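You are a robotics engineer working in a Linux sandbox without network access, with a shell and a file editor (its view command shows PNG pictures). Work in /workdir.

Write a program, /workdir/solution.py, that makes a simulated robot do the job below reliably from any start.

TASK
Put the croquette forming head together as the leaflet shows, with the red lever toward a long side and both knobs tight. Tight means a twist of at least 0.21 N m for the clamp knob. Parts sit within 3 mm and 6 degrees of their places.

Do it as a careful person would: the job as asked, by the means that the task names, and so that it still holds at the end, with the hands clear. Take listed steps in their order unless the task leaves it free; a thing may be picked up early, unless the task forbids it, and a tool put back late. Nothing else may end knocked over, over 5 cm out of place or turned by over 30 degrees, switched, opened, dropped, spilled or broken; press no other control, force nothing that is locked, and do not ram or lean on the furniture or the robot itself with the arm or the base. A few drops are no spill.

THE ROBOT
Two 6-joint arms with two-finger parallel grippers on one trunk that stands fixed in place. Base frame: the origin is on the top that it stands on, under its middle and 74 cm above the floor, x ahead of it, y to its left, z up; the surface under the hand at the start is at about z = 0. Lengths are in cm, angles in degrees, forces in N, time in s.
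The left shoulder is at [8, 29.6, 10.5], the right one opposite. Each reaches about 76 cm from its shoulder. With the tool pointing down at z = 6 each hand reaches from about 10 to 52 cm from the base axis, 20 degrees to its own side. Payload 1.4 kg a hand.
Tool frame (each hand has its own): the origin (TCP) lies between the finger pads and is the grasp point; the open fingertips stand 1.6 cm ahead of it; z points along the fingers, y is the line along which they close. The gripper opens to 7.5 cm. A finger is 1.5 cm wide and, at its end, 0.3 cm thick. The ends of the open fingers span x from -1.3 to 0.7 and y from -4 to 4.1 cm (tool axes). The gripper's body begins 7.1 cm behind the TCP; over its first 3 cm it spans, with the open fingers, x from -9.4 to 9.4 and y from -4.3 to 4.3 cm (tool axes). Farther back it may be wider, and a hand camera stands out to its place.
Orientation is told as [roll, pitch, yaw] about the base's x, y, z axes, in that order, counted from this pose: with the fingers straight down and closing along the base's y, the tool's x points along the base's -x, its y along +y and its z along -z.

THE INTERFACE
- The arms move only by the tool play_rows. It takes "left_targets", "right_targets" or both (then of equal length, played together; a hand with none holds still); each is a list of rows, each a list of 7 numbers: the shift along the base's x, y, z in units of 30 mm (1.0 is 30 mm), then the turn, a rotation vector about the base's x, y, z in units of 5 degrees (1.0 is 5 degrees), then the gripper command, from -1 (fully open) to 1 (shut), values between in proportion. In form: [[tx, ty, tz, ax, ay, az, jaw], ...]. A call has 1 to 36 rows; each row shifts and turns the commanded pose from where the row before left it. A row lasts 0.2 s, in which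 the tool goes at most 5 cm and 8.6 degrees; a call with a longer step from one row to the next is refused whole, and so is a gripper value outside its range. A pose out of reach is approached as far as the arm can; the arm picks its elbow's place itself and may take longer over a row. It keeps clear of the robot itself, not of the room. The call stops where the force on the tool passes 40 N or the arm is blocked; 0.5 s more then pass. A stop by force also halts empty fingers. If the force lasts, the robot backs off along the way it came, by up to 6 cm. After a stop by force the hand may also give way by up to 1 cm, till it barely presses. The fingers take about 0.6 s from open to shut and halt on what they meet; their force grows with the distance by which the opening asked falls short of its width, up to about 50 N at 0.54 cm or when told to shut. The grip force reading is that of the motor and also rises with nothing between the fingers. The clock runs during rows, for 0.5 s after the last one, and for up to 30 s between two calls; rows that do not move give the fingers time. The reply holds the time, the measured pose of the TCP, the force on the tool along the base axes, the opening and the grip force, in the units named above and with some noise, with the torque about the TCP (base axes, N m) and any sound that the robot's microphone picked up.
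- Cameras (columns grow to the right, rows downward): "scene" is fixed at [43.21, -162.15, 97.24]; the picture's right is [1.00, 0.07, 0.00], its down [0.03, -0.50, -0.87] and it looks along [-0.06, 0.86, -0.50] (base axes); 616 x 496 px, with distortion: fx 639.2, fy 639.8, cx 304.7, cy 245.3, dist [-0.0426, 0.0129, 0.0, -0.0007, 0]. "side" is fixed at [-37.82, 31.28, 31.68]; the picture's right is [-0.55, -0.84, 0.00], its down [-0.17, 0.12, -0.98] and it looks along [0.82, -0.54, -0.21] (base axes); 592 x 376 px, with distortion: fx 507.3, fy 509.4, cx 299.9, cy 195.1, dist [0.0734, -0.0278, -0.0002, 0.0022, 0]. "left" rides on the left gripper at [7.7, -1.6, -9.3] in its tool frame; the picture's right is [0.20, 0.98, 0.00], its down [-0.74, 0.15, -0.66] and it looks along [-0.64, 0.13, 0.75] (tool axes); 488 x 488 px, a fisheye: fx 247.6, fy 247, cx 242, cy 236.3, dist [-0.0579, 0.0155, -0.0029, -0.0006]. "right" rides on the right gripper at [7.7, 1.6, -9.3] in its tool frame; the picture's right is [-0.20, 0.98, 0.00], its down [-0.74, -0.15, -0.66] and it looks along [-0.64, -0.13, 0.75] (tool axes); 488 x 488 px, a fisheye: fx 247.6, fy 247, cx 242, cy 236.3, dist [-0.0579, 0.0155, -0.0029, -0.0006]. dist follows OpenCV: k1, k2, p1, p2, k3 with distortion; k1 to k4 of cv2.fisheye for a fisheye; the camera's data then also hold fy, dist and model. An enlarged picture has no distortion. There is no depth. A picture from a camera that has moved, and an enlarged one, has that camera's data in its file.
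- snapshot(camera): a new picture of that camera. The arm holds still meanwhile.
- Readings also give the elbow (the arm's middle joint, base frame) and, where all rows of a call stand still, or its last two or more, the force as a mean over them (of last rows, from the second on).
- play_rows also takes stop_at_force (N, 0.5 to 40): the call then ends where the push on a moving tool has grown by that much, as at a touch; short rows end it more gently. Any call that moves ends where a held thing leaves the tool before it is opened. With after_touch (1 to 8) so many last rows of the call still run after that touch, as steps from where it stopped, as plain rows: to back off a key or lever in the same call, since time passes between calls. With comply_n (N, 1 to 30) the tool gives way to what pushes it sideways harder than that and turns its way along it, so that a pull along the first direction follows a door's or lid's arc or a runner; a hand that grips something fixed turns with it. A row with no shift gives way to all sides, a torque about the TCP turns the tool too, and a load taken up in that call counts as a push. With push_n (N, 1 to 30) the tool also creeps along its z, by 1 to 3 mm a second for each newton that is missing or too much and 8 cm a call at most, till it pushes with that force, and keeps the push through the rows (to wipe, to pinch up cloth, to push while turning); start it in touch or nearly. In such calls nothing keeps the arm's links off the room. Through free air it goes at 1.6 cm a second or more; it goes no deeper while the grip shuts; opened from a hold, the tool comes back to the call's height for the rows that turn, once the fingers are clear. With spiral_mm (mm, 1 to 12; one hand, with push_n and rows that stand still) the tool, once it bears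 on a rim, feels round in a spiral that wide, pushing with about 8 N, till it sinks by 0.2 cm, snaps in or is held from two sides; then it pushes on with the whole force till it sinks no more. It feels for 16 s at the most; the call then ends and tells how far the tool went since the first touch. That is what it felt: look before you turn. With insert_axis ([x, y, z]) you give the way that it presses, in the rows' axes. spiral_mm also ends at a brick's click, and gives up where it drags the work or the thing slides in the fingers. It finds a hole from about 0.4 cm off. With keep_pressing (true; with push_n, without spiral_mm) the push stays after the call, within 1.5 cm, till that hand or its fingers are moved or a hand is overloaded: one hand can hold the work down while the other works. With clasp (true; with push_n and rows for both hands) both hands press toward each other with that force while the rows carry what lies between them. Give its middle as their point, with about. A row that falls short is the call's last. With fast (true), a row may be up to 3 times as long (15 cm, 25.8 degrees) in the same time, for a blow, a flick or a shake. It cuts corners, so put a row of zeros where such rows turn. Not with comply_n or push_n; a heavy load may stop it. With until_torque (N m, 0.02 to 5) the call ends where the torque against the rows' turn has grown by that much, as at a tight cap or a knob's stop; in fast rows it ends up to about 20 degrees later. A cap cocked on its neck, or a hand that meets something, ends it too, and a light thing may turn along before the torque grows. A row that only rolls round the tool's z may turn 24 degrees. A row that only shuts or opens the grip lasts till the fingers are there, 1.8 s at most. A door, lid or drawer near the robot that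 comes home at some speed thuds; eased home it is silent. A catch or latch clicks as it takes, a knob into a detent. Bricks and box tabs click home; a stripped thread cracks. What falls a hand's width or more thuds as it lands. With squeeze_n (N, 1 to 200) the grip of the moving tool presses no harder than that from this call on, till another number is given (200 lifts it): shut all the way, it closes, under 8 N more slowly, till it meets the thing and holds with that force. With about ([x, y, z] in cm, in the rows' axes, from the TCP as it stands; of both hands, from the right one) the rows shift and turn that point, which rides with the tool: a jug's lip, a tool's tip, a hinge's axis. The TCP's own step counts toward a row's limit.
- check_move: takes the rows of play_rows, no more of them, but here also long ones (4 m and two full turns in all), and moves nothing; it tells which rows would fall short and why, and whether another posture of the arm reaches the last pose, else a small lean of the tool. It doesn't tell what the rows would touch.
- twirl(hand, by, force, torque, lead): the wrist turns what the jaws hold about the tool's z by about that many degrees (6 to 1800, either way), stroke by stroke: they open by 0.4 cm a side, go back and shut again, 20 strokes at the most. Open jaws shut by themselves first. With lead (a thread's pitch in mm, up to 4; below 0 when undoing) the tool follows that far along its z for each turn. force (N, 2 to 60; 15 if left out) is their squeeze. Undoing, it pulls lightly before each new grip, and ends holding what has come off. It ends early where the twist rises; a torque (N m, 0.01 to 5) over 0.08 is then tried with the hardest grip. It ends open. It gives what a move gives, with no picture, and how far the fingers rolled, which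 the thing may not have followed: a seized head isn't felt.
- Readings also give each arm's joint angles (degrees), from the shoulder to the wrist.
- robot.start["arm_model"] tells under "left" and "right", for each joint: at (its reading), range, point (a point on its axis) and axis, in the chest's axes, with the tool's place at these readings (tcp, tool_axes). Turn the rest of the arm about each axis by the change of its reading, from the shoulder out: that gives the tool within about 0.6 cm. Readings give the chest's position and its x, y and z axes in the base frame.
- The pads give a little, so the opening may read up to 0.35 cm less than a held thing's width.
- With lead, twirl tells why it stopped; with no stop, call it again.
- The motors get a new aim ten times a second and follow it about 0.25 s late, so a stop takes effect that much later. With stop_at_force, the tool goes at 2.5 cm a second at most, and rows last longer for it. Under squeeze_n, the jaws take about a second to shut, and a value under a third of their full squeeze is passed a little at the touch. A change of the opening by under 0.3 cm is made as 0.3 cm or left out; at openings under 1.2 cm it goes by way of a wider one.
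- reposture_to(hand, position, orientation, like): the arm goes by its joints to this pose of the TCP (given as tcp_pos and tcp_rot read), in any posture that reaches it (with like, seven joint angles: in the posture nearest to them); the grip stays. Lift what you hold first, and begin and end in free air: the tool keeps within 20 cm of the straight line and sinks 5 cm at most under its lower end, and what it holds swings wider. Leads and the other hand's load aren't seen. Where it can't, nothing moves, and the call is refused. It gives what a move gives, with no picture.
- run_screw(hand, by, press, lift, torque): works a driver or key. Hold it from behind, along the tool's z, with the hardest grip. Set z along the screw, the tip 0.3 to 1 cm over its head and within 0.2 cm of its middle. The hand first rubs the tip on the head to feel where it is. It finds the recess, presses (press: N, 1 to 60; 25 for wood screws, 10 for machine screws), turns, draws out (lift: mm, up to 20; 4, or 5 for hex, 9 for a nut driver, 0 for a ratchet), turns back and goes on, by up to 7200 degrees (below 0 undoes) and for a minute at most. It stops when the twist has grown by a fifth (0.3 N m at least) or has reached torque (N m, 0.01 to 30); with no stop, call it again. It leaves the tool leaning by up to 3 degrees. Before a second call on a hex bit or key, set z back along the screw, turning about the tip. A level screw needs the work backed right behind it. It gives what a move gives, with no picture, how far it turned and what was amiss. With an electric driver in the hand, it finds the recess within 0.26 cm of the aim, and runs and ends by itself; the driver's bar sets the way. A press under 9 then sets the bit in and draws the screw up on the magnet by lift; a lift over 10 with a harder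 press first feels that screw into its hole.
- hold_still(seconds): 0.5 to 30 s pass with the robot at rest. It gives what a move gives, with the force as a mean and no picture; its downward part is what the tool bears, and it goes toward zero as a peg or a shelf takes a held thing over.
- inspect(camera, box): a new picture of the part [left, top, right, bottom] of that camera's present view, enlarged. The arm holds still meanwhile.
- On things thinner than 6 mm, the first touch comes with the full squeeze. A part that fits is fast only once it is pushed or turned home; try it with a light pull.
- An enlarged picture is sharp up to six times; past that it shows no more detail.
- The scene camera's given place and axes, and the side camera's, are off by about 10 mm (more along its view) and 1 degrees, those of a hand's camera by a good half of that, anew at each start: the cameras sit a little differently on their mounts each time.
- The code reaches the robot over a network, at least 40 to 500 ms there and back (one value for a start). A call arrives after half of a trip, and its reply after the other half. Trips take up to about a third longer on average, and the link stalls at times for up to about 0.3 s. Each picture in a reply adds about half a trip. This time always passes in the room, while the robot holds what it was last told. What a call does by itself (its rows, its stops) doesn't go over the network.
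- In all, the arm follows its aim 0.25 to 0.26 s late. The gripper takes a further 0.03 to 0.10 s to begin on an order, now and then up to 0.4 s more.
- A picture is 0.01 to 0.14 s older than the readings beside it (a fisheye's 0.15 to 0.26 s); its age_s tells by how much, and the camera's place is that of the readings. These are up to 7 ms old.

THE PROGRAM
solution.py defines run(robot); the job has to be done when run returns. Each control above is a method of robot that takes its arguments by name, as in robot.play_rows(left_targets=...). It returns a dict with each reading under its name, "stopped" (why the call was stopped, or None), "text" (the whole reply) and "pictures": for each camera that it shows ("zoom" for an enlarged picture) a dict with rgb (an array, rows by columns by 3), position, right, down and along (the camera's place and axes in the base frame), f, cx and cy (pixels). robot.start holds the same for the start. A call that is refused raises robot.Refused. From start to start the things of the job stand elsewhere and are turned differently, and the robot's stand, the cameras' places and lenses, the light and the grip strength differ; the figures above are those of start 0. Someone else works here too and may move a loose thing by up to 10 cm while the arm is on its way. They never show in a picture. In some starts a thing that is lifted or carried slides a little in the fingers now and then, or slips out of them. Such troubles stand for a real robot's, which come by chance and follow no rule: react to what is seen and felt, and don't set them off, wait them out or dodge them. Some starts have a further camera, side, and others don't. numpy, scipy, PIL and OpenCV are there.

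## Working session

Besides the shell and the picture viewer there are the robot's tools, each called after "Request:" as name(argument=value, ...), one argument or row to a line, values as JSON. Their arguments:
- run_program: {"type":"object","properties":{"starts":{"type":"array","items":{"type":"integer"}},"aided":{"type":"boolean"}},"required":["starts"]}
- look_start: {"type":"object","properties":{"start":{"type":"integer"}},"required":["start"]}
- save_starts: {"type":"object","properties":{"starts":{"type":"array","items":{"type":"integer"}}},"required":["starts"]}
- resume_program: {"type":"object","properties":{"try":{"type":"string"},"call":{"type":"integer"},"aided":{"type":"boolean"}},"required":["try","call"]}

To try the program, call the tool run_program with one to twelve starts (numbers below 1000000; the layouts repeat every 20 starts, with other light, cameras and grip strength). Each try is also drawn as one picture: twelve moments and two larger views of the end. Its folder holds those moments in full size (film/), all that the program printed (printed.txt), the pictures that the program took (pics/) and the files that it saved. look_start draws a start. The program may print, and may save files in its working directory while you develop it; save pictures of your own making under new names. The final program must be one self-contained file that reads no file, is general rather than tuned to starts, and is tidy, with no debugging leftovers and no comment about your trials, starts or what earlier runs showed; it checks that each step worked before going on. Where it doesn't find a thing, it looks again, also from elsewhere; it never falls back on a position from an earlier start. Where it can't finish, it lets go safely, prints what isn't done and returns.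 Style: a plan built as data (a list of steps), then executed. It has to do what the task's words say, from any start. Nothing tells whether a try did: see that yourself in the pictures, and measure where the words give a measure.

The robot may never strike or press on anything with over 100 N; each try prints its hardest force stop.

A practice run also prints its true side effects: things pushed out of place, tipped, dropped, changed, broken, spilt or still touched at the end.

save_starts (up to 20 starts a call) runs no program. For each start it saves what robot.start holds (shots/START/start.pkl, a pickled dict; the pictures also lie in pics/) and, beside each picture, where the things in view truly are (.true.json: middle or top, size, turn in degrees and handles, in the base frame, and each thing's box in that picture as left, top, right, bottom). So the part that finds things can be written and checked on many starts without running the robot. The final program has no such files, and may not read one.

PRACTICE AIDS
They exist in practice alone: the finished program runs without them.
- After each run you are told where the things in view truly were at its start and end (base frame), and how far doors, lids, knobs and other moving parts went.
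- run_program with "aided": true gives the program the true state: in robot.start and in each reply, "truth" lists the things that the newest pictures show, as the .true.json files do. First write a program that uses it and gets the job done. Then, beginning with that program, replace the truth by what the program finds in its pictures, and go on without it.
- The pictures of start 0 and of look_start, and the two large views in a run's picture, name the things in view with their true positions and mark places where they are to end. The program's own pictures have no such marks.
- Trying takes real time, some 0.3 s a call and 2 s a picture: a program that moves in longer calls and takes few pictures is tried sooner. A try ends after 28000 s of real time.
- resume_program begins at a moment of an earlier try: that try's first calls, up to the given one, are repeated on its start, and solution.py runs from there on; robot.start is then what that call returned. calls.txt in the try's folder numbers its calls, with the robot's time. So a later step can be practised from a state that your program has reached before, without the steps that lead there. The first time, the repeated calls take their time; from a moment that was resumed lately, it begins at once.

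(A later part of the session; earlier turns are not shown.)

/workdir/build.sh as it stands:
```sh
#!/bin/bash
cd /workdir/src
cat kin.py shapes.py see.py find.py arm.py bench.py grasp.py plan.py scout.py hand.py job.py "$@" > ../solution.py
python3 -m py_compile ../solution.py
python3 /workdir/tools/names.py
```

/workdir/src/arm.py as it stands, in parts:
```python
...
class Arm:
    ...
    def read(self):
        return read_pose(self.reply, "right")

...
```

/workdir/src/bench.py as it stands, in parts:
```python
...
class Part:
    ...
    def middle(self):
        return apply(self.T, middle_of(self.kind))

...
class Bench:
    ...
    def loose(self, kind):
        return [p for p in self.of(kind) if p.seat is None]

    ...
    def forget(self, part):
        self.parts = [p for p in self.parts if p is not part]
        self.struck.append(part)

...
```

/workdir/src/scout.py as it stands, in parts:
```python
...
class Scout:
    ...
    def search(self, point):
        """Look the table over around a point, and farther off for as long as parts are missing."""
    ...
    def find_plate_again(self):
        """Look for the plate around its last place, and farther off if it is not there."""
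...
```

```bash
cd /workdir && cat src/kin.py src/shapes.py
```

```text
from collections import Counter, namedtuple
from contextlib import suppress
from functools import lru_cache
from itertools import groupby, product

import cv2
import numpy as np
from scipy.optimize import least_squares
from scipy.spatial import ConvexHull
from scipy.spatial.transform import Rotation

UP = np.array([0.0, 0.0, 1.0])
DOWN_AXES = np.diag([-1.0, 1.0, -1.0])


def turn(vec):
    """Rotation matrix of a rotation vector (radians)."""
    x, y, z = vec
    a = (x * x + y * y + z * z) ** 0.5
    if a < 1e-12:
        return np.eye(3)
    k = np.array([[0, -z, y], [z, 0, -x], [-y, x, 0]]) / a
    return np.eye(3) + np.sin(a) * k + (1 - np.cos(a)) * k @ k


def turn_of(R):
    return Rotation.from_matrix(R).as_rotvec()


def about_z(deg):
    return turn([0, 0, np.radians(deg)])


def pose(R=None, p=(0, 0, 0)):
    T = np.eye(4)
    if R is not None:
        T[:3, :3] = R
    T[:3, 3] = p
    return T


def flat(x, y, yaw=0.0, z=0.0):
    return pose(about_z(yaw), (x, y, z))


def inv(T):
    return pose(T[:3, :3].T, -T[:3, :3].T @ T[:3, 3])


def apply(T, P):
    return np.asarray(P, float) @ T[:3, :3].T + T[:3, 3]


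def nudge(T, d):
    """T shifted by d[:3] and turned by d[3:] in its own frame."""
    return T @ pose(turn(d[3:]), d[:3])


def gap(A, B):
    """The d for which nudge(A, d) is B."""
    D = inv(A) @ B
    return np.r_[D[:3, 3], turn_of(D[:3, :3])]


def yaw_of(T):
    return np.degrees(np.arctan2(T[1, 0] - T[0, 1], T[0, 0] + T[1, 1]))


def wrap(deg, period=360.0):
    return (deg + period / 2) % period - period / 2


def unit(v):
    v = np.asarray(v, float)
    return v / (np.linalg.norm(v, axis=-1, keepdims=True) + 1e-12)


def nearest_rotation(M):
    u, _, vt = np.linalg.svd(M)
    return u @ vt


def cross(a, b):
    return np.array([a[1] * b[2] - a[2] * b[1], a[2] * b[0] - a[0] * b[2], a[0] * b[1] - a[1] * b[0]])


def angle_about(axis, a, b):
    """The turn about the axis that takes a toward b (radians)."""
    return np.arctan2(axis @ cross(a, b), a @ b - (a @ axis) * (b @ axis))


def raised(T, height, up=UP):
    return pose(T[:3, :3], T[:3, 3] + height * up)


def tilt_of(T):
    return np.degrees(np.arccos(min(1.0, abs(T[2, 2]))))


def tool_pose(p, yaw, lean=0.0):
    """The tool pointing down, turned by yaw, its fingers then swung away from the camera by lean."""
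    return pose(about_z(yaw) @ turn([0, -np.radians(lean), 0]) @ DOWN_AXES, p)


class Chain:
    """Forward and inverse kinematics of one arm, in the base frame."""

    JOINTS = [0, 1, 3, 4, 5, 6]

    def __init__(self, start, side):
        m = start["arm_model"][side]
        chest = np.array(start["chest position"])
        self.zero = np.radians(m["at"])[self.JOINTS]
        self.limits = np.radians(m["range"])[self.JOINTS]
        self.limits[2, 0] = np.radians(22)
        self.points = P = np.array(m["point"])[self.JOINTS] + chest
        self.axes = A = unit(np.array(m["axis"])[self.JOINTS])
        self.tool = pose(nearest_rotation(np.array(m["tool_axes"]).T), m["tcp"] + chest)
        self.wrist = P[5] + A[5] * ((P[4] - P[5]) @ A[5])
        self.base = np.r_[P[0, :2], 0.0]

    def forward(self, q):
        T = self.tool
        for point, axis, angle in zip(self.points[::-1], self.axes[::-1], (q - self.zero)[::-1]):
            R = turn(axis * angle)
            T = pose(R, point - R @ point) @ T
        return T

    def inverse(self, T):
        """The elbow-up joint angles that come nearest to T (limits not applied)."""
        P, A, d = self.points, self.axes, np.zeros(6)
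        D = T @ inv(self.tool)
        wrist = apply(D, self.wrist) - P[0]
        d[0] = angle_about(A[0], self.wrist - P[0], wrist)
        back = turn(-d[0] * A[0])
        R = back @ D[:3, :3]
        pitch = angle_about(A[1], A[5], R @ A[5])
        pitched = turn(pitch * A[1])
        span = P[0] + back @ wrist + pitched @ (P[3] - self.wrist) - P[1]
        upper, fore, span = (v - A[1] * (v @ A[1]) for v in (P[2] - P[1], P[3] - P[2], span))
        bend = (span @ span - upper @ upper - fore @ fore) / (2 * np.sqrt((upper @ upper) * (fore @ fore)))
        d[2] = np.arccos(np.clip(bend, -1, 1)) - angle_about(A[1], upper, fore)
        d[1] = angle_about(A[1], upper + turn(d[2] * A[1]) @ fore, span)
        d[3] = pitch - d[1] - d[2]
        d[4] = angle_about(A[4], A[5], pitched.T @ R @ A[5])
        d[5] = angle_about(A[5], A[4], (pitched @ turn(d[4] * A[4])).T @ R @ A[4])
        return wrap(self.zero + d, 2 * np.pi)

    def margins(self, q):
        """Degrees from each joint to its nearer limit."""
        return np.degrees(np.minimum(q - self.limits[:, 0], self.limits[:, 1] - q))


# ---------------------------------------------------------------- part models (cm)

def arc(cx, cy, r, a0=0.0, a1=360.0, step=0.1):
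    n = max(4, int(abs(np.radians(a1 - a0)) * r / step), int(abs(a1 - a0) / 10))
    a = np.radians(np.linspace(a0, a1, n + 1))
    return np.c_[cx + r * np.cos(a), cy + r * np.sin(a)]


def resample(loop, step=0.1):
    """Evenly spaced points and unit tangents of a closed outline."""
    loop = np.vstack([loop, loop[:1]])
    seg = np.diff(loop, axis=0)
    length = np.hypot(*seg.T)
    keep = length > 1e-9
    first, seg, length = loop[:-1][keep], seg[keep], length[keep]
    ends = np.cumsum(length)
    n = max(24, int(ends[-1] / step))
    s = (np.arange(n) + 0.5) * ends[-1] / n
    i = np.searchsorted(ends, s)
    along = seg[i] / length[i, None]
    return first[i] + along * (s - ends[i] + length[i])[:, None], along


class Slab:
    """An outline with round holes, extruded from z0 to z1."""

    CELL = 0.04

    def __init__(self, outline, holes, z0, z1):
        self.z0, self.z1, self.holes, self.depth = z0, z1, holes, None
        self.outline = outline
        self.middle = (outline.min(0) + outline.max(0)) / 2
        self.radius = np.hypot(*(outline - self.middle).T).max()

    def tiers(self):
        """Outlines, each with the height that the body has within it."""
        return [(self.z1, self.outline)]

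    def inside(self, xy):
        """How deep points lie within the outline (negative outside)."""
        half = self.radius + 1.0
        if self.depth is None:
            n = int(2 * half / self.CELL) + 1
            mask = np.zeros((n, n), np.uint8)
            cells = lambda p: np.round((p - self.middle + half) / self.CELL * 16).astype(np.int32)
            cv2.fillPoly(mask, [cells(self.outline)], 1, shift=4)
            for hole in self.holes:
                cv2.fillPoly(mask, [cells(arc(*hole))], 0, shift=4)
            self.depth = (cv2.distanceTransform(mask, cv2.DIST_L2, 5) - 1.0
                          - cv2.distanceTransform(1 - mask, cv2.DIST_L2, 5)) * self.CELL
        ij = np.clip(((xy - self.middle + half) / self.CELL + 0.5).astype(int), 0, len(self.depth) - 1)
        return self.depth[ij[..., 1], ij[..., 0]]

    def blocks(self, P, eye, grow):
        """Which sight lines from the points P to the eye pass through the slab."""
        d = eye - P
        dz = np.where(np.abs(d[:, 2]) < 1e-6, 1e-6, d[:, 2])
        ta, tb = (self.z0 - grow - P[:, 2]) / dz, (self.z1 + grow - P[:, 2]) / dz
        o, e = P[:, :2] - self.middle, d[:, :2]
        a, b = (e * e).sum(1) + 1e-9, (o * e).sum(1)
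        disc = b * b - a * ((o * o).sum(1) - (self.radius + grow) ** 2)
        root = np.sqrt(np.maximum(disc, 0))
        t0 = np.maximum(np.maximum(np.minimum(ta, tb), (-b - root) / a), 0)
        t1 = np.minimum(np.minimum(np.maximum(ta, tb), (-b + root) / a), 1)
        hit = (disc > 0) & (t1 > t0)
        i = np.nonzero(hit)[0]
        if len(i):
            t = t0[i, None] + (t1 - t0)[i, None] * np.linspace(0, 1, 9)
            hit[i] = (self.inside(P[i, None, :2] + t[..., None] * e[i, None]) > -grow).any(1)
        return hit


class Solid:
    """The convex hull of some points."""

    def __init__(self, points):
        self.points, self.planes = points, ConvexHull(points).equations

    def tiers(self):
        z = self.points[:, 2]
        chords = np.linspace(self.points[:, None], self.points[None], 60).reshape(-1, 3)
        levels = np.arange(z.min(), z.max() - 0.5, 1.0)
        return [(level + 1.0, cv2.convexHull(chords[chords[:, 2] >= level, :2].astype(np.float32))[:, 0]) for level in levels]

    def blocks(self, P, eye, grow):
        at_point = P @ self.planes[:, :3].T + self.planes[:, 3] - grow
        at_eye = self.planes[:, :3] @ eye + self.planes[:, 3] - grow
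        t = at_point / (at_point - at_eye + 1e-9)
        enters = np.where(at_point > 0, np.where(at_eye > 0, 2, t), 0).max(1)
        return enters < np.where(at_eye > 0, t, 1).min(1)


class Shape:
    """A part as edges to look for in pictures and slabs that hide them."""

    def __init__(self):
        self.points, self.tangents = np.zeros((0, 3)), np.zeros((0, 3))
        self.posts, self.slabs = [], []

    def rim(self, loop, z):
        p, t = resample(loop)
        self.points = np.vstack([self.points, np.c_[p, np.full(len(p), z)]])
        self.tangents = np.vstack([self.tangents, np.c_[t, np.zeros(len(t))]])
        return self

    def line(self, corners, step=0.1):
        for a, b in zip(corners[:-1], corners[1:]):
            n = max(1, int(np.linalg.norm(b - a) / step))
            self.points = np.vstack([self.points, a + (b - a) * (np.arange(n)[:, None] + 0.5) / n])
            self.tangents = np.vstack([self.tangents, np.tile(unit(b - a), (n, 1))])
        return self

    def slab(self, outline, holes, z0, z1, corners=()):
        self.slabs.append(Slab(outline, holes, z0, z1))
        for loop in [outline] + [arc(*h) for h in holes]:
            self.rim(loop, z0)
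            self.rim(loop, z1)
        self.posts += [(x, y, 0.0, z0, z1) for x, y in corners]
        return self

    def post(self, x, y, r, z0, z1, bevel=0.0, bore=0.0, mouth=0.0, foot=True):
        """An upright cylinder with a bevelled top and, optionally, a countersunk bore."""
        self.slabs.append(Slab(arc(x, y, r), [(x, y, bore + mouth)] if bore else [], z0, z1 - bevel))
        self.posts.append((x, y, r, z0, z1 - bevel))
        self.rim(arc(x, y, r), z1 - bevel)
        if foot:
            self.rim(arc(x, y, r), z0)
        if bevel:
            self.slabs.append(Slab(arc(x, y, r - bevel / 2), [(x, y, bore + mouth)] if bore else [], z0, z1))
            self.rim(arc(x, y, r - bevel), z1)
        if bore:
            self.rim(arc(x, y, bore + mouth), z1)
        if mouth:
            self.rim(arc(x, y, bore), z1 - mouth)
        return self

    def edges(self, eye):
        """Edge points and tangents, with the posts' outlines as seen from the eye."""
        P, T = [self.points], [self.tangents]
        for x, y, r, z0, z1 in self.posts:
            n = max(3, int((z1 - z0) / 0.1))
            z = z0 + (z1 - z0) * (np.arange(n) + 1.0) / (n + 1)
            reach = np.hypot(eye[0] - x, eye[1] - y)
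            if reach < 1.5 * r:
                continue
            toward, spread = np.arctan2(eye[1] - y, eye[0] - x), np.arccos(r / reach)
            for a in (toward + spread, toward - spread)[:2 if r else 1]:
                P.append(np.c_[np.full(n, x + r * np.cos(a)), np.full(n, y + r * np.sin(a)), z])
                T.append(np.tile(UP, (n, 1)))
        return np.vstack(P), np.vstack(T)

    def blocks(self, P, eye, grow):
        hit = np.zeros(len(P), bool)
        for slab in self.slabs:
            hit |= slab.blocks(P, eye, grow)
        return hit


def polar(r, deg):
    return r * np.cos(np.radians(deg)), r * np.sin(np.radians(deg))


PLATE_TOP, STUD_X, STUD_TOP, PIN_TOP = 1.6, 7.84, 7.28, 2.71
PIN = np.array([4.695, 0.577, 0.0])
PEG = np.array([2.905, 1.112, 0.0])
JAW_TOP, RING_TOP, SLEEVE_TOP, BRIDGE_TOP, KNOB_TOP, NOZZLE_TOP, TUBE_TOP = 1.4, 0.6, 3.2, 1.0, 1.8, 3.4, 4.4
SPIGOT, SHANK, LEVER = 0.9, 3.0, 8.6
JAW_TIP = np.array([0.152, 1.16])
SIXTHS = [about_z(60 * k) for k in range(6)]


def make_shapes():
    corners = [arc(x * 7.91, y * 4.905, 1.58, a, a + 90) for x, y, a in ((1, 1, 0), (-1, 1, 90), (-1, -1, 180), (1, -1, 270))]
    plate = Shape().slab(np.vstack(corners), [(0, 0, 1.56)], 0.48, PLATE_TOP)
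    for R in SIXTHS:
        plate.post(*(R @ PIN)[:2], 0.295, PLATE_TOP, PIN_TOP, bevel=0.11)
    for x in (STUD_X, -STUD_X):
        plate.post(x, 0, 0.385, PLATE_TOP, STUD_TOP, bevel=0.06)

    sector = np.vstack([JAW_TIP, arc(0, 0, 5.802, -19.15, 39.2)])
    jaw = Shape().slab(sector, [(*PIN[:2], 0.375)], 0.02, JAW_TOP - 0.015, corners=sector[[0, 1, -1]])
    jaw.post(*PEG[:2], 0.6, JAW_TOP - 0.015, 3.0, bevel=0.15, foot=False)

    disc = np.vstack([arc(0, 0, 5.585, -77.5, 257.5), arc(0, -8.7, 1.21, 180, 360)])
    ring = Shape().slab(disc, [(0, 0, 1.495)] + [(*(R @ [2.891, 1.112, 0])[:2], 0.755) for R in SIXTHS], 0, RING_TOP)
    ring.post(0, -LEVER, 0.895, RING_TOP, 3.4, bevel=0.2)

    bar = np.vstack([arc(7.8, 0, 1.571, -81, 81), [[0.23, 2.768], [-0.23, 2.768]],
                     arc(-7.8, 0, 1.571, 99, 261), [[-0.23, -2.768], [0.23, -2.768]]])
    bridge = Shape().slab(bar, [(0, 0, 1.576), (7.8, 0, 0.49), (-7.8, 0, 0.49)], 0.03, BRIDGE_TOP - 0.01)

    knob = Shape().post(0, 0, 1.472, 0.38, KNOB_TOP, bore=0.455).post(0, 0, 1.05, 0, 0.38).rim(arc(0, 0, 0.43), 0.03)
    nozzle = Shape().post(0, 0, 1.985, SPIGOT + 0.02, NOZZLE_TOP - 0.01, bore=0.855, mouth=0.145)
    nozzle.post(0, 0, 1.49, 0.07, SPIGOT + 0.02).rim(arc(0, 0, 0.855), 0.07)
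    tube = Shape().post(0, 0, 1.185, SHANK + 0.01, TUBE_TOP - 0.01, bore=0.505)
    tube.post(0, 0, 0.8, 0.07, SHANK + 0.01).rim(arc(0, 0, 0.505), 0.07)
    sleeve = Shape().post(0, 0, 0.89, 0.03, SLEEVE_TOP - 0.02, bore=0.45, mouth=0.1)

    def on_board(x, up):
        return np.array([x, up * np.sin(np.radians(27.3)), up * np.cos(np.radians(27.3))])

    leaflet = Shape().line([on_board(-21, 29.6), on_board(-21, 0), on_board(21, 0), on_board(21, 29.6)], 0.4)
    for up in (9.6, 18.1, 26.5):
        leaflet.line([on_board(-20, up), on_board(20, up)], 1.0)
    for x in (-10, 0, 10):
        leaflet.line([on_board(x, 1), on_board(x, 26.5)], 1.0)
    leaflet.slabs.append(Solid(np.array([p for x in (-21, 21) for p in (on_board(x, 0), on_board(x, 29.6), (x, 19.3, 0))])))
    return dict(leaflet=leaflet, plate=plate, jaw=jaw, ring=ring, sleeve=sleeve, bridge=bridge, knob=knob, nozzle=nozzle, tube=tube)


SHAPES = make_shapes()

# Cross sections of a finger from its tip up: front z, x and outer y; back z, x and outer y; inner y.
FINGER = np.array([[1.6, 0.5, 0.28, 1.6, -0.53, 0.17, 0.0], [1.27, 0.52, 0.335, 1.0, -1.07, 0.27, -0.02],
                   [-1.16, 0.536, 0.76, -0.63, -2.61, 0.8, 0.05], [-3.2, 0.556, 1.6, -3.17, -4.86, 1.7, 0.21],
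                   [-4.6, 0.6, 2.15, -4.1, -7.0, 2.2, 0.3], [-6.0, 0.6, 2.3, -4.6, -9.3, 2.3, 0.35]])
FINGER_TIP, FULL_OPENING = 1.6, 7.5


def box_corners(xs, ys, zs):
    return np.array([(x, y, z) for x in xs for y in ys for z in zs], float)


def stands_shape(base):
    """The robot's own column and the feet of its arms; base is where one arm stands."""
    stands = Shape().post(0, 0, 5.0, 0, 4.5).post(0, 0, 3.2, 0, 45)
    for y in (base[1], -base[1]):
        foot = box_corners((0.5, 9), (y - 10, y + 10), (0,))[[0, 1, 3, 2], :2]
        stands.post(base[0], y, 5.2, 0, 22).slab(foot, [], 0, 0.6)
    return stands


def finger_corners(opening):
    """Per finger and section: the front inner, front outer, back outer and back inner corner (tool frame)."""
    one = np.array([[(xf, yi, zf), (xf, yf, zf), (xb, yb, zb), (xb, yi, zb)] for zf, xf, yf, zb, xb, yb, yi in FINGER])
    one[..., 1] += opening / 2
    return one, one * [1, -1, 1]


def gripper_shape(opening):
    """The gripper as what it hides from the hand's camera."""
    shape = Shape()
    for finger in finger_corners(opening):
        shape.slabs += [Solid(finger[i:i + 2].reshape(-1, 3)) for i in range(len(FINGER) - 1)]
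    shape.slabs.append(Solid(box_corners((-9.3, 1.4), (-6.3, 6.3), (-22, -6.0))))
    return shape


def finger_outline(opening):
    """The edges of the open fingers that stand out against the table."""
    shape = Shape()
    for finger in finger_corners(opening):
        shape.line(np.vstack([finger[3::-1, 1], finger[0, 0], finger[:4, 3]]), 0.04)
    return shape


def patch(a, b, c, step=0.55):
    """Points that fill the parallelogram with the corner a and its neighbours b and c."""
    a, b, c = (np.asarray(v, float) for v in (a, b, c))
    s, t = (np.linspace(0, 1, 2 + int(np.linalg.norm(v - a) / step)) for v in (b, c))
    return (a + s[:, None, None] * (b - a) + t[:, None] * (c - a)).reshape(-1, 3)


@lru_cache(maxsize=None)
def hand_points(opening):
    """Points on those sides of the fingers, gripper, camera and wrist that could touch things (tool frame)."""
    points = []
    for finger in finger_corners(opening):
        for low, high in zip(finger[:-1], finger[1:]):
            for corners in np.linspace(low, high, 2 + int(np.abs(high - low).max() / 0.45)):
                for a, b in ((0, 1), (1, 2), (2, 3), (3, 0)):
                    points.append(np.linspace(corners[a], corners[b], 2 + int(np.abs(corners[a] - corners[b]).max() / 0.9)))
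    half = max(4.4, opening / 2 + 2.6)
    points.append(patch((-9.4, -half, -6.2), (1.4, -half, -6.2), (-9.4, half, -6.2), 0.8))
    points.append(patch((1.4, -half, -6.2), (1.4, -half, -9.0), (1.4, half, -6.2), 0.8))
    camera = [(6.2, -8.9), (9.3, -8.9), (10.1, -10.1), (10.1, -12.5)]
    for (x0, z0), (x1, z1) in zip(camera[:-1], camera[1:]):
        points.append(patch((x0, -0.6, z0), (x1, -0.6, z1), (x0, 3.8, z0), 0.8))
    for z in (-13.0, -20.0):
        wrist = arc(-4.4, 0, 7.0, step=1.0)
        points.append(np.c_[wrist, np.full(len(wrist), z)])
    return np.vstack(points)
```

```bash
cd /workdir && ls runs | tail -30; ls runs/028_start76; tail -30 runs/028_start76/log.txt | cut -c1-220; grep -n "STEP 15" -A25 runs/028_start76/log.txt | head -60 | cut -c1-200
```

```text
025_start63
025_start67
026_start0
026_start1
026_start10
026_start11
026_start12
026_start14
026_start16
026_start2
026_start3
026_start4
026_start5
026_start9
027_start28
027_start48
027_start68
027_start8
028_start60
028_start61
028_start62
028_start64
028_start65
028_start69
028_start70
028_start71
028_start72
028_start73
028_start76
028_start88
calls.txt
dbg.pkl
film
film.png
log.txt
pics
printed.txt
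solution.py
state1.pkl
state10.pkl
state11.pkl
state12.pkl
state13.pkl
state14.pkl
state15.pkl
state2.pkl
state3.pkl
state4.pkl
state5.pkl
state6.pkl
state7.pkl
state8.pkl
state9.pkl
 758 3365 STEP 15 filling tube in the nozzle AGAIN
 762 3377 REPLATE [-0.05  0.01  0.    0.    0.   -0.79]
 762 3377 SEARCH [25.88 10.39 11.69]
 796 3449 SEARCHED ['tube']
 796 3449 SEARCH [ 38.7 -13.4   0. ]
 828 3520 SEARCHED ['tube']
 828 3520 TROUBLE filling tube in the nozzle: no tube was found
 828 3520 STEP 15 filling tube in the nozzle AGAIN
 832 3531 REPLATE [ 0.05 -0.13  0.    0.    0.    0.47]
 832 3531 SEARCH [17.2  13.71 11.76]
 866 3601 SEARCHED ['tube']
 866 3601 SEARCH [ 38.77 -13.29   0.  ]
 900 3676 SEARCHED ['tube']
 900 3676 TROUBLE filling tube in the nozzle: no tube was found
 900 3676 STEP 15 filling tube in the nozzle AGAIN
 904 3686 REPLATE [0.04 0.16 0.   0.   0.   0.43]
 904 3686 SEARCH [21.73 12.3  11.81]
 936 3750 SEARCHED ['tube']
 936 3750 SEARCH [ 38.62 -13.34   0.  ]
 970 3825 SEARCHED ['tube']
 970 3825 TROUBLE filling tube in the nozzle: no tube was found
 970 3825 STEP 15 filling tube in the nozzle AGAIN
 974 3837 REPLATE [-0.07  0.13  0.    0.    0.   -0.46]
 974 3837 SEARCH [25.96 10.4  11.73]
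1008 3909 SEARCHED ['tube']
1008 3909 SEARCH [ 38.55 -13.48   0.  ]
1040 3987 SEARCHED ['tube']
1040 3987 TROUBLE filling tube in the nozzle: no tube was found
1041 3995 TROUBLE Not done: filling tube in the nozzle
1041 3995 TROUBLE calls 1041 time 3995 cpu 300 MB 474
636: 603 3032 STEP 15 filling tube in the nozzle 
637- 603 3033   pick tube cost 0.8 az/r [38.99 51.92] q [39. 42. 65. 42. 90.  1.] lean 26
638- 607 3039    fit v177 tube share 0.62 n 245 [-0.18  0.06  0.31  0.13 -0.16  0.04]
639- 608 3042    settle [-0.03  0.02 -0.1  -0.12  0.01 -0.05] [ 1.1  1.5 -0.3] q [39. 41. 61. 47. 91.  2.] cmd-q [ 0.   0.1 -0.4  0.1  0.   0.5]
640- 609 3043    fit v178 tube share 0.61 n 247 [ 0.09 -0.17  0.07 -0.05  0.52  0.09]
641- 611 3046    lower [-0.01  0.05 -0.17  0.03 -0.18 -0.21] [ 0.6 -0.1  0.6]
642- 614 3051 TEXT ['stopped in row 5 (right hand): the held thing left the tool; the commanded pose is now the measured one']
643- 614 3051 STOPPED stopped in row 5 (right hand): the held thing left the tool; the commanded pose is now the [46.44, 2.46, 9.21] w 0.0
644- 614 3051 TROUBLE filling tube in the nozzle: the arm stopped (stopped in row 5 (right hand): the held thing left the tool; the commanded pose is now the measured one)
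645: 614 3051 STEP 15 filling tube in the nozzle AGAIN
646- 615 3051   FORGET tube [46.28  2.55  2.57]
647- 620 3060 REPLATE [ 0.17 -0.39  0.    0.    0.   -0.7 ]
648- 620 3060 SEARCH [45.04  1.4   8.7 ]
649- 654 3138 SEARCHED ['tube']
650- 654 3138 SEARCH [ 38.72 -13.25   0.  ]
651- 688 3211 SEARCHED ['tube']
652- 688 3211 TROUBLE filling tube in the nozzle: no tube was found
653: 688 3211 STEP 15 filling tube in the nozzle AGAIN
654- 692 3222 REPLATE [-0.06  0.09  0.    0.    0.    1.28]
655- 692 3222 SEARCH [21.54 12.33 11.79]
656- 724 3288 SEARCHED ['tube']
657- 724 3288 SEARCH [ 38.67 -13.35   0.  ]
658- 758 3365 SEARCHED ['tube']
659- 758 3365 TROUBLE filling tube in the nozzle: no tube was found
660: 758 3365 STEP 15 filling tube in the nozzle AGAIN
661- 762 3377 REPLATE [-0.05  0.01  0.    0.    0.   -0.79]
662- 762 3377 SEARCH [25.88 10.39 11.69]
663- 796 3449 SEARCHED ['tube']
664- 796 3449 SEARCH [ 38.7 -13.4   0. ]
665- 828 3520 SEARCHED ['tube']
666- 828 3520 TROUBLE filling tube in the nozzle: no tube was found
667: 828 3520 STEP 15 filling tube in the nozzle AGAIN
668- 832 3531 REPLATE [ 0.05 -0.13  0.    0.    0.    0.47]
669- 832 3531 SEARCH [17.2  13.71 11.76]
670- 866 3601 SEARCHED ['tube']
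671- 866 3601 SEARCH [ 38.77 -13.29   0.  ]
672- 900 3676 SEARCHED ['tube']
673- 900 3676 TROUBLE filling tube in the nozzle: no tube was found
674: 900 3676 STEP 15 filling tube in the nozzle AGAIN
675- 904 3686 REPLATE [0.04 0.16 0.   0.   0.   0.43]
676- 904 3686 SEARCH [21.73 12.3  11.81]
677- 936 3750 SEARCHED ['tube']
678- 936 3750 SEARCH [ 38.62 -13.34   0.  ]
679- 970 3825 SEARCHED ['tube']
680- 970 3825 TROUBLE filling tube in the nozzle: no tube was found
681: 970 3825 STEP 15 filling tube in the nozzle AGAIN
682- 974 3837 REPLATE [-0.07  0.13  0.    0.    0.   -0.46]
683- 974 3837 SEARCH [25.96 10.4  11.73]
684-1008 3909 SEARCHED ['tube']
685-1008 3909 SEARCH [ 38.55 -13.48   0.  ]
686-1040 3987 SEARCHED ['tube']
687-1040 3987 TROUBLE filling tube in the nozzle: no tube was found
688-1041 3995 TROUBLE Not done: filling tube in the nozzle
689-1041 3995 TROUBLE calls 1041 time 3995 cpu 300 MB 474
```

```bash
cd /workdir && sed -n 600,625p runs/028_start76/calls.txt | cut -c1-200; grep -n "STEP 15" -A25 runs/028_start60/log.txt | head -40 | cut -c1-200; sed -n 650,668p runs/028_start60/calls.txt | cut -c1-200
```

```text
600 1578.6 s play_rows
601 1580.2 s play_rows
602 1582.3 s play_rows
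603 1582.7 s inspect
604 1585.7 s play_rows
605 1588.9 s play_rows
606 1589.3 s snapshot
607 1590.0 s inspect
608 1595.1 s play_rows
609 1595.5 s inspect
610 1597.7 s play_rows
611 1599.8 s play_rows
612 1601.2 s play_rows
613 1603.1 s play_rows
614 1605.0 s play_rows
615 1606.2 s play_rows
616 1607.7 s play_rows
617 1611.0 s play_rows
618 1611.4 s snapshot
619 1615.2 s play_rows
620 1615.6 s snapshot
621 1620.7 s play_rows
622 1621.1 s snapshot
623 1624.8 s play_rows
624 1625.3 s snapshot
625 1629.2 s play_rows
721: 648 2864 STEP 15 filling tube in the nozzle 
722- 648 2874   pick tube cost 1.5 az/r [ 6.58 59.98] q [  0.  54.  51.  39.  58. -35.] lean 45
723- 652 2883    fit v195 tube share 0.74 n 251 [-0.03 -0.06  0.31 -0.3   0.04  0.1 ]
724- 653 2886    settle [-0.01 -0.07  0.14  0.03 -0.2  -0.03] [1.4 0.5 0.3] q [  0.  54.  45.  45.  58. -35.] cmd-q [ 0.2  0.7 -1.   0.2  0.   0.5]
725- 654 2887    fit v196 tube share 0.73 n 252 [-0.05  0.06  0.03  0.06 -0.03  0.19]
726- 656 2889    lower [-0.07 -0.05  0.04 -0.05  0.23 -0.24] [ 1.6 -0.4  0.1]
727- 658 2892 TEXT ['stopped in row 5 (right hand): the held thing left the tool; the commanded pose is now the measured one']
728- 658 2892 STOPPED stopped in row 5 (right hand): the held thing left the tool; the commanded pose is now the [65.05, -23.18, 7.93] w 0.0
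729- 658 2892 TROUBLE filling tube in the nozzle: the arm stopped (stopped in row 5 (right hand): the held thing left the tool; the commanded pose is now the measured one)
730: 658 2892 STEP 15 filling tube in the nozzle AGAIN
731- 659 2893   FORGET tube [ 65.5  -23.14   2.54]
732- 664 2900 REPLATE [ 0.05 -0.02  0.    0.    0.   -0.09]
733- 664 2900 SEARCH [ 64.99 -23.83   7.77]
734- 698 2974   part tube [ 70.97 -16.81] 22
735- 698 2974 SEARCHED []
736- 698 2975   FORGET tube [ 70.97 -16.81   1.07]
737- 698 2975 TROUBLE filling tube in the nozzle: the hand cannot get at the tube
738: 698 2975 STEP 15 filling tube in the nozzle AGAIN
739- 702 2987 REPLATE [0.07 0.03 0.   0.   0.   0.03]
740- 702 2987 SEARCH [25.87 10.3  12.1 ]
741- 736 3046 SEARCHED ['tube']
742- 736 3046 SEARCH [ 46.19 -20.21   0.  ]
743- 768 3111   part tube [ 71.3  -17.18] 9
744- 768 3111 SEARCHED []
745- 768 3112   FORGET tube [ 71.3  -17.18   1.07]
746- 768 3112 TROUBLE filling tube in the nozzle: the hand cannot get at the tube
747: 768 3112 STEP 15 filling tube in the nozzle AGAIN
748- 772 3122 REPLATE [-0.02 -0.05  0.    0.    0.    0.01]
749- 772 3122 SEARCH [16.82 13.57 11.93]
750- 806 3180   part tube [ 70.98 -16.65] 18
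751- 806 3180 SEARCHED []
752- 806 3182   FORGET tube [ 70.98 -16.65   1.07]
753- 806 3182 TROUBLE filling tube in the nozzle: the hand cannot get at the tube
754: 806 3182 STEP 15 filling tube in the nozzle AGAIN
755- 810 3192 REPLATE [-0.    0.05  0.    0.    0.    0.  ]
756- 810 3192 SEARCH [25.74 10.26 11.66]
757- 844 3255 SEARCHED ['tube']
758- 844 3255 SEARCH [ 46.21 -20.22   0.  ]
759- 876 3317   part tube [ 71.19 -17.19] 7
760- 876 3317 SEARCHED []
650 1458.4 s play_rows
651 1458.5 s snapshot
652 1458.7 s inspect
653 1463.5 s play_rows
654 1463.6 s inspect
655 1465.3 s play_rows
656 1466.5 s play_rows
657 1467.5 s play_rows
658 1469.7 s play_rows
659 1470.5 s play_rows
660 1472.1 s play_rows
661 1475.5 s play_rows
662 1475.5 s snapshot
663 1478.8 s play_rows
664 1478.9 s snapshot
665 1483.9 s play_rows
666 1484.0 s snapshot
667 1487.0 s play_rows
668 1487.1 s snapshot
```

```bash
cd /workdir && cat > src/cfg.py <<'EOF'
_restore0 = _restore
def _restore(robot, fn):
    job = _restore0(robot, fn); a = job.arm
    a.aim = a.read(); a.asked = 0.0
    tube = job.bench.loose('tube')[0]; where = tube.middle(); job.bench.forget(tube)
    job.scout.find_plate_again(); job.scout.search(where)
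    return job
_run1 = run
def run(robot):
    global RESUME
    RESUME = '/workdir/runs/028_start%d/state15.pkl' % (60 if robot.start['right_tcp_pos'][0] > 60 else 76)
    _run1(robot)
EOF
./build.sh debug.py cfg.py && (time timeout 550 python3 tools/t15.py 0 9 2>&1 | tail -40)
```

```text
0 49s 850 emin 41 [0.1 0.7] j j j j j j r:14/7/e64/r0 1.3 s s b k (180/0) k (160/14) n[45/45/e52/r0 1.5] t[45/-37/e48/r0 1.5]^16
9 27s 767 emin 40 [-0.8 -0.3] j j j j j j r:14/0/e63/r0 1.9 s s b k (180/0) k (160/14) n[38/-37/e43/r0 1.3] t:19/3/e41/r0 1.0^16
real	1m16.960s
user	1m15.454s
sys	0m0.298s
```

Request:
resume_program(
  try="028_start76",
  call=615,
  aided=true,
)

```text
start 76: the program ran to its end; ended at 2037 s after 150 calls; force stops 0; side effects: none; picture: runs/029_start76/film.png
truly, at the start (base frame, cm): forming head plate middle [40.2, -13.9, 3.6], turned -56.0 degrees; iris jaw middle [22.9, 20.8, 1.5], turned 160.0 degrees; iris jaw middle [12.4, -4.1, 1.5], turned -13.0 degrees; iris jaw middle [20.3, 0.6, 1.5], turned 136.0 degrees; iris jaw middle [9.5, 4.8, 1.5], turned -46.0 degrees; iris jaw middle [36.4, 9.6, 1.5], turned -3.0 degrees; iris jaw middle [23.3, 9.3, 1.5], turned -138.0 degrees; drive ring middle [55.1, -26.9, 1.7], turned 138.0 degrees; bridge plate middle [34.9, -37.1, 0.5], turned -17.0 degrees; dough nozzle middle [60.7, -10.2, 1.7], turned -95.0 degrees; filling tube middle [47.8, 2.1, 2.2], turned 97.0 degrees; spacer sleeve middle [24.5, -18.5, 1.6], turned 46.0 degrees; spacer sleeve middle [65.2, -5.5, 1.6], turned 10.0 degrees; clamp knob middle [19.1, -9.3, 0.9], turned 110.0 degrees; clamp knob middle [19.2, -23.5, 0.9], turned 50.0 degrees; forming head leaflet middle [50.6, 20.1, 13.3], turned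 -46.0 degrees
truly, at the end (base frame, cm): forming head plate middle [40.2, -13.9, 3.6], turned -56.0 degrees; iris jaw middle [40.6, -10.8, 3.1], turned 64.0 degrees; iris jaw middle [39.6, -17.0, 3.1], turned -115.0 degrees; iris jaw middle [37.7, -11.8, 3.1], turned 124.0 degrees; iris jaw middle [43.1, -12.7, 3.1], turned 4.0 degrees; iris jaw middle [42.6, -15.9, 3.1], turned -55.0 degrees; iris jaw middle [37.2, -14.9, 3.1], turned -175.0 degrees; drive ring middle [41.9, -12.7, 4.7], turned 124.0 degrees; bridge plate middle [40.2, -13.9, 5.3], turned -56.0 degrees; dough nozzle middle [40.1, -13.9, 6.6], turned -91.0 degrees; filling tube middle [40.1, -13.9, 7.5], turned -167.0 degrees; spacer sleeve middle [44.6, -20.3, 3.2], turned 44.0 degrees; spacer sleeve middle [35.8, -7.4, 3.2], turned 1.0 degrees; clamp knob middle [44.5, -20.3, 6.7], turned 38.0 degrees; clamp knob middle [35.8, -7.4, 6.7], turned 78.0 degrees
filling tube in the nozzle: something has been moved
[]
calls 753 time 2456 cpu 104 MB 418
```

Request:
resume_program(
  try="028_start60",
  call=659,
  aided=true,
)

```text
start 60: the program ran to its end; ended at 1658 s after 89 calls; force stops 0; side effects: none; picture: runs/030_start60/film.png
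truly, at the start (base frame, cm): forming head plate middle [46.4, -19.6, 3.6], turned -47.0 degrees; iris jaw middle [26.9, -16.0, 1.5], turned -10.0 degrees; iris jaw middle [22.2, 13.5, 1.5], turned -157.0 degrees; iris jaw middle [34.5, -26.8, 1.5], turned -51.0 degrees; iris jaw middle [19.4, -24.0, 1.5], turned -50.0 degrees; iris jaw middle [37.2, -5.9, 1.5], turned -114.0 degrees; iris jaw middle [17.6, 3.3, 1.5], turned 127.0 degrees; drive ring middle [55.5, -37.0, 1.7], turned 128.0 degrees; bridge plate middle [28.1, -36.5, 0.5], turned -54.0 degrees; dough nozzle middle [63.2, -17.0, 1.7], turned -35.0 degrees; filling tube middle [65.5, -22.4, 2.2], turned -57.0 degrees; spacer sleeve middle [50.6, -8.5, 1.6], turned -139.0 degrees; spacer sleeve middle [44.9, -33.3, 1.6], turned 29.0 degrees; clamp knob middle [38.4, 5.9, 0.9], turned 59.0 degrees; clamp knob middle [26.8, 1.6, 0.9], turned 175.0 degrees; forming head leaflet middle [56.6, 11.5, 13.3], turned -44.0 degrees
truly, at the end (base frame, cm): forming head plate middle [46.4, -19.7, 3.6], turned -47.0 degrees; iris jaw middle [49.0, -21.3, 3.1], turned -46.0 degrees; iris jaw middle [46.3, -16.6, 3.1], turned 73.0 degrees; iris jaw middle [46.3, -22.8, 3.1], turned -106.0 degrees; iris jaw middle [49.0, -18.1, 3.1], turned 14.0 degrees; iris jaw middle [43.7, -21.2, 3.1], turned -166.0 degrees; iris jaw middle [43.6, -18.1, 3.1], turned 133.0 degrees; drive ring middle [48.0, -18.1, 4.7], turned 134.0 degrees; bridge plate middle [46.4, -19.6, 5.3], turned -47.0 degrees; dough nozzle middle [46.4, -19.6, 6.6], turned 7.0 degrees; filling tube middle [46.3, -19.6, 7.5], turned 61.0 degrees; spacer sleeve middle [41.1, -14.0, 3.2], turned 174.0 degrees; spacer sleeve middle [51.7, -25.4, 3.2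], turned 37.0 degrees; clamp knob middle [41.0, -14.0, 6.7], turned 3.0 degrees; clamp knob middle [51.7, -25.3, 6.7], turned 102.0 degrees
[]
calls 737 time 2210 cpu 31 MB 401
```

```bash
cd /workdir; grep -v "fit v\|settle" runs/029_start76/log.txt | cut -c1-200; echo; grep -v "fit v\|settle" runs/030_start60/log.txt | cut -c1-200
```

```text
   0 2007   part plate [ 38.49 -13.6 ] 124
   0 2007   part ring [ 38.49 -13.6 ] 124
   0 2007   part bridge [ 38.49 -13.6 ] 124
   0 2007   part jaw [ 41.92 -12.46] 4
   0 2007   part jaw [ 37.76 -17.14] -116
   0 2007   part jaw [ 35.79 -11.21] 124
   0 2007   part jaw [ 39.21 -10.06] 64
   0 2007   part jaw [ 35.06 -14.75] -176
   0 2007   part jaw [ 41.19 -16.  ] -56
   0 2007   part nozzle [ 38.52 -13.65] 4
   0 2007   part knob [ 42.87 -20.11] 124
   0 2007   part knob [34.11 -7.1 ] 124
   0 2007   part tube [46.38  2.65] 0
   0 2007   part sleeve [ 42.87 -20.11] -1
   0 2007   part sleeve [34.11 -7.1 ] -6
 604 2007   FORGET tube [46.38  2.65  2.2 ]
 609 2016 REPLATE [ 0.12 -0.55  0.    0.    0.   -0.78]
 609 2016 SEARCH [46.38  2.65  2.2 ]
 641 2100   part tube [42.54  8.57] 0
 641 2100 SEARCHED []
 641 2100 STEP 15 filling tube in the nozzle 
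 641 2110   pick tube cost 1.5 az/r [46.57 53.12] q [48. 32. 97.  2. 97.  8.] lean 45
 654 2143    lower [ 0.05  0.02 -0.08  0.1  -0.25 -0.1 ] [-0.6  0.9  1.2]
 658 2149   picked w 2.23 hold vs plan [-0.22  0.   -0.07 -0.06  1.98 -0.59]
 658 2149   SETDOWN tube [22.25 -6.33]
 660 2157   SLID? [ 0.08 -0.02  0.27  0.    0.   -0.  ]
 664 2168    touched [23.54 -8.2   2.77] [23.37 -8.05  2.59] [-0.6 -0.7  1.1]
 666 2181   pick tube cost 2.3 az/r [51.53 27.92] q [ 34.   4. 127.  44.  54. -86.] lean 46
 669 2191   FORGET tube [23.39 -8.15  1.07]
 669 2191   FORGET tube [23.39 -8.15  1.07]
 669 2191 TROUBLE filling tube in the nozzle: something has been moved
 669 2191 STEP 15 filling tube in the nozzle AGAIN
 674 2202 REPLATE [0.02 0.14 0.   0.   0.   1.03]
 674 2202 SEARCH [ 25.3  -11.32   7.06]
 708 2313   part tube [23.52 -7.8 ] -60
 708 2313 SEARCHED []
 708 2323   pick tube cost 2.2 az/r [51.76 28.28] q [ 34.   3. 127.  42.  54. -82.] lean 46
 715 2351    lower [ 0.03 -0.01 -0.   -0.33 -0.09 -0.04] [-0.1 -0.4 -0.1]
 719 2358   picked w 2.23 hold vs plan [-0.09 -0.01  0.1   0.3   0.32 -0.21]
 719 2358   SETDOWN tube [ 33.95 -32.34]
 727 2386    touched [ 33.91 -32.55   4.77] [ 33.91 -32.63   4.6 ] [0.  1.2 0.7]
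 729 2390   pick tube cost 0.4 az/r [-4.3  28.01] q [ -4.   0. 121.  41.  90.  -2.] lean 14
 736 2404    lower [ 0.04  0.08 -0.05 -0.18 -0.03  0.11] [ 0.4 -0.3  0.5]
 740 2411   picked w 2.23 hold vs plan [-0.    0.06  0.25 -0.09  0.02  0.25]
 744 2425   MISS 0.180 [ 0.17  0.05 -0.22  0.76 -0.1   0.  ]
 746 2434   MISS 0.040 [ 0.    0.04 -0.07  0.3  -0.07  0.  ]
 746 2434   level [ 0.    0.04  3.33  0.3  -0.06 -0.  ] [0.5 0.  0. ]
 747 2437   level [ 0.01  0.05  2.19  0.4  -0.06  0.  ] [ 0.7  1.1 -0.5]
 747 2437   insert
 747 2437   level [ 0.01  0.05  2.19  0.4  -0.06  0.  ] [ 0.7  1.1 -0.5]
 748 2443   level [ 0.01  0.07  0.13  0.3  -0.06 -0.1 ] [0.9 1.2 0.4]
 750 2450   check
 753 2456 TROUBLE []
 753 2456 TROUBLE calls 753 time 2456 cpu 104 MB 418

   0 2003   part plate [ 46.29 -20.29] 133
   0 2003   part ring [ 46.29 -20.29] 133
   0 2003   part bridge [ 46.29 -20.29] 133
   0 2003   part jaw [ 43.08 -21.96] -167
   0 2003   part jaw [ 46.13 -23.9 ] -107
   0 2003   part jaw [ 49.49 -18.62] 13
   0 2003   part jaw [ 49.33 -22.23] -47
   0 2003   part jaw [ 46.44 -16.68] 73
   0 2003   part jaw [ 43.24 -18.35] 133
   0 2003   part nozzle [ 46.32 -20.33] 48
   0 2003   part knob [ 51.64 -26.02] 133
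   0 2003   part knob [ 40.93 -14.57] 133
   0 2003   part tube [ 65.58 -23.15] 0
   0 2003   part sleeve [ 51.64 -26.02] 8
   0 2003   part sleeve [ 40.93 -14.57] -47
 649 2003   FORGET tube [ 65.58 -23.15   2.2 ]
 654 2014 REPLATE [ 0.04 -0.03  0.    0.    0.   -0.09]
 654 2014 SEARCH [ 65.58 -23.15   2.2 ]
 660 2025   part tube [ 68.43 -17.94] 0
 660 2025 SEARCHED []
 660 2025 STEP 15 filling tube in the nozzle 
 660 2036   pick tube cost 2.5 az/r [10.95 63.59] q [  5.  62.  45.  32.  58. -30.] lean 49
 674 2066    lower [ 0.09 -0.   -0.05  0.08 -0.08  0.01] [-0.2  0.5  0.3]
 679 2073   picked w 2.29 hold vs plan [-0.04 -0.01 -0.21 -0.06  2.26 -0.31]
 679 2073   SETDOWN tube [ 33.54 -38.14]
 686 2092    touched [ 31.81 -40.35   2.62] [ 31.89 -40.11   2.46] [-0.3  0.3  1.1]
 688 2101   pick tube cost 1.5 az/r [-20.46  27.92] q [-47.   7. 129.  46.  65.  83.] lean 60
 698 2121    lower [ 0.03 -0.04  0.06 -0.17 -0.04 -0.09] [-0.6  0.3  0.4]
 702 2127   SLID? [-0.   -0.    0.03 -0.01 -4.   -0.01]
 702 2127   picked w 2.25 hold vs plan [-0.02 -0.01 -0.03  0.21 -0.55 -0.1 ]
 702 2127   SETDOWN tube [34.49 -2.52]
 709 2148    touched [34.37 -2.65  4.88] [34.11 -2.94  4.76] [ 0.1 -0.3 -0.7]
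 711 2150   pick tube cost 0.4 az/r [44.   39.83] q [44. 25. 91. 50. 87. -0.] lean 14
 719 2162    lower [ 0.12  0.12  0.02  0.33 -0.31  0.16] [1.6 0.  1.4]
 723 2167   picked w 2.24 hold vs plan [-0.12  0.01  0.13  0.09  0.55 -0.24]
 727 2180   MISS 0.134 [-0.13  0.01 -0.17  0.27  0.46  0.  ]
 729 2186   MISS 0.085 [-0.01 -0.08 -0.19  0.03  0.16  0.  ]
 729 2186   level [-0.01 -0.08  3.21  0.03  0.16  0.  ] [2.  0.2 0.2]
 730 2190   level [-0.01 -0.    2.22  0.31  0.15 -0.02] [ 3.2  1.1 -0.6]
 730 2190   insert
 730 2190   level [-0.01 -0.    2.22  0.31  0.15 -0.02] [ 3.2  1.1 -0.6]
 731 2193   level [ 0.   -0.    0.25  0.32  0.25 -0.02] [ 1.3  0.7 -0.2]
 732 2198   level [ 0.05 -0.01  0.08  0.31 -0.15 -0.02] [1.3 0.5 1.5]
 734 2206   check
 737 2210 TROUBLE []
 737 2210 TROUBLE calls 737 time 2210 cpu 31 MB 401
```

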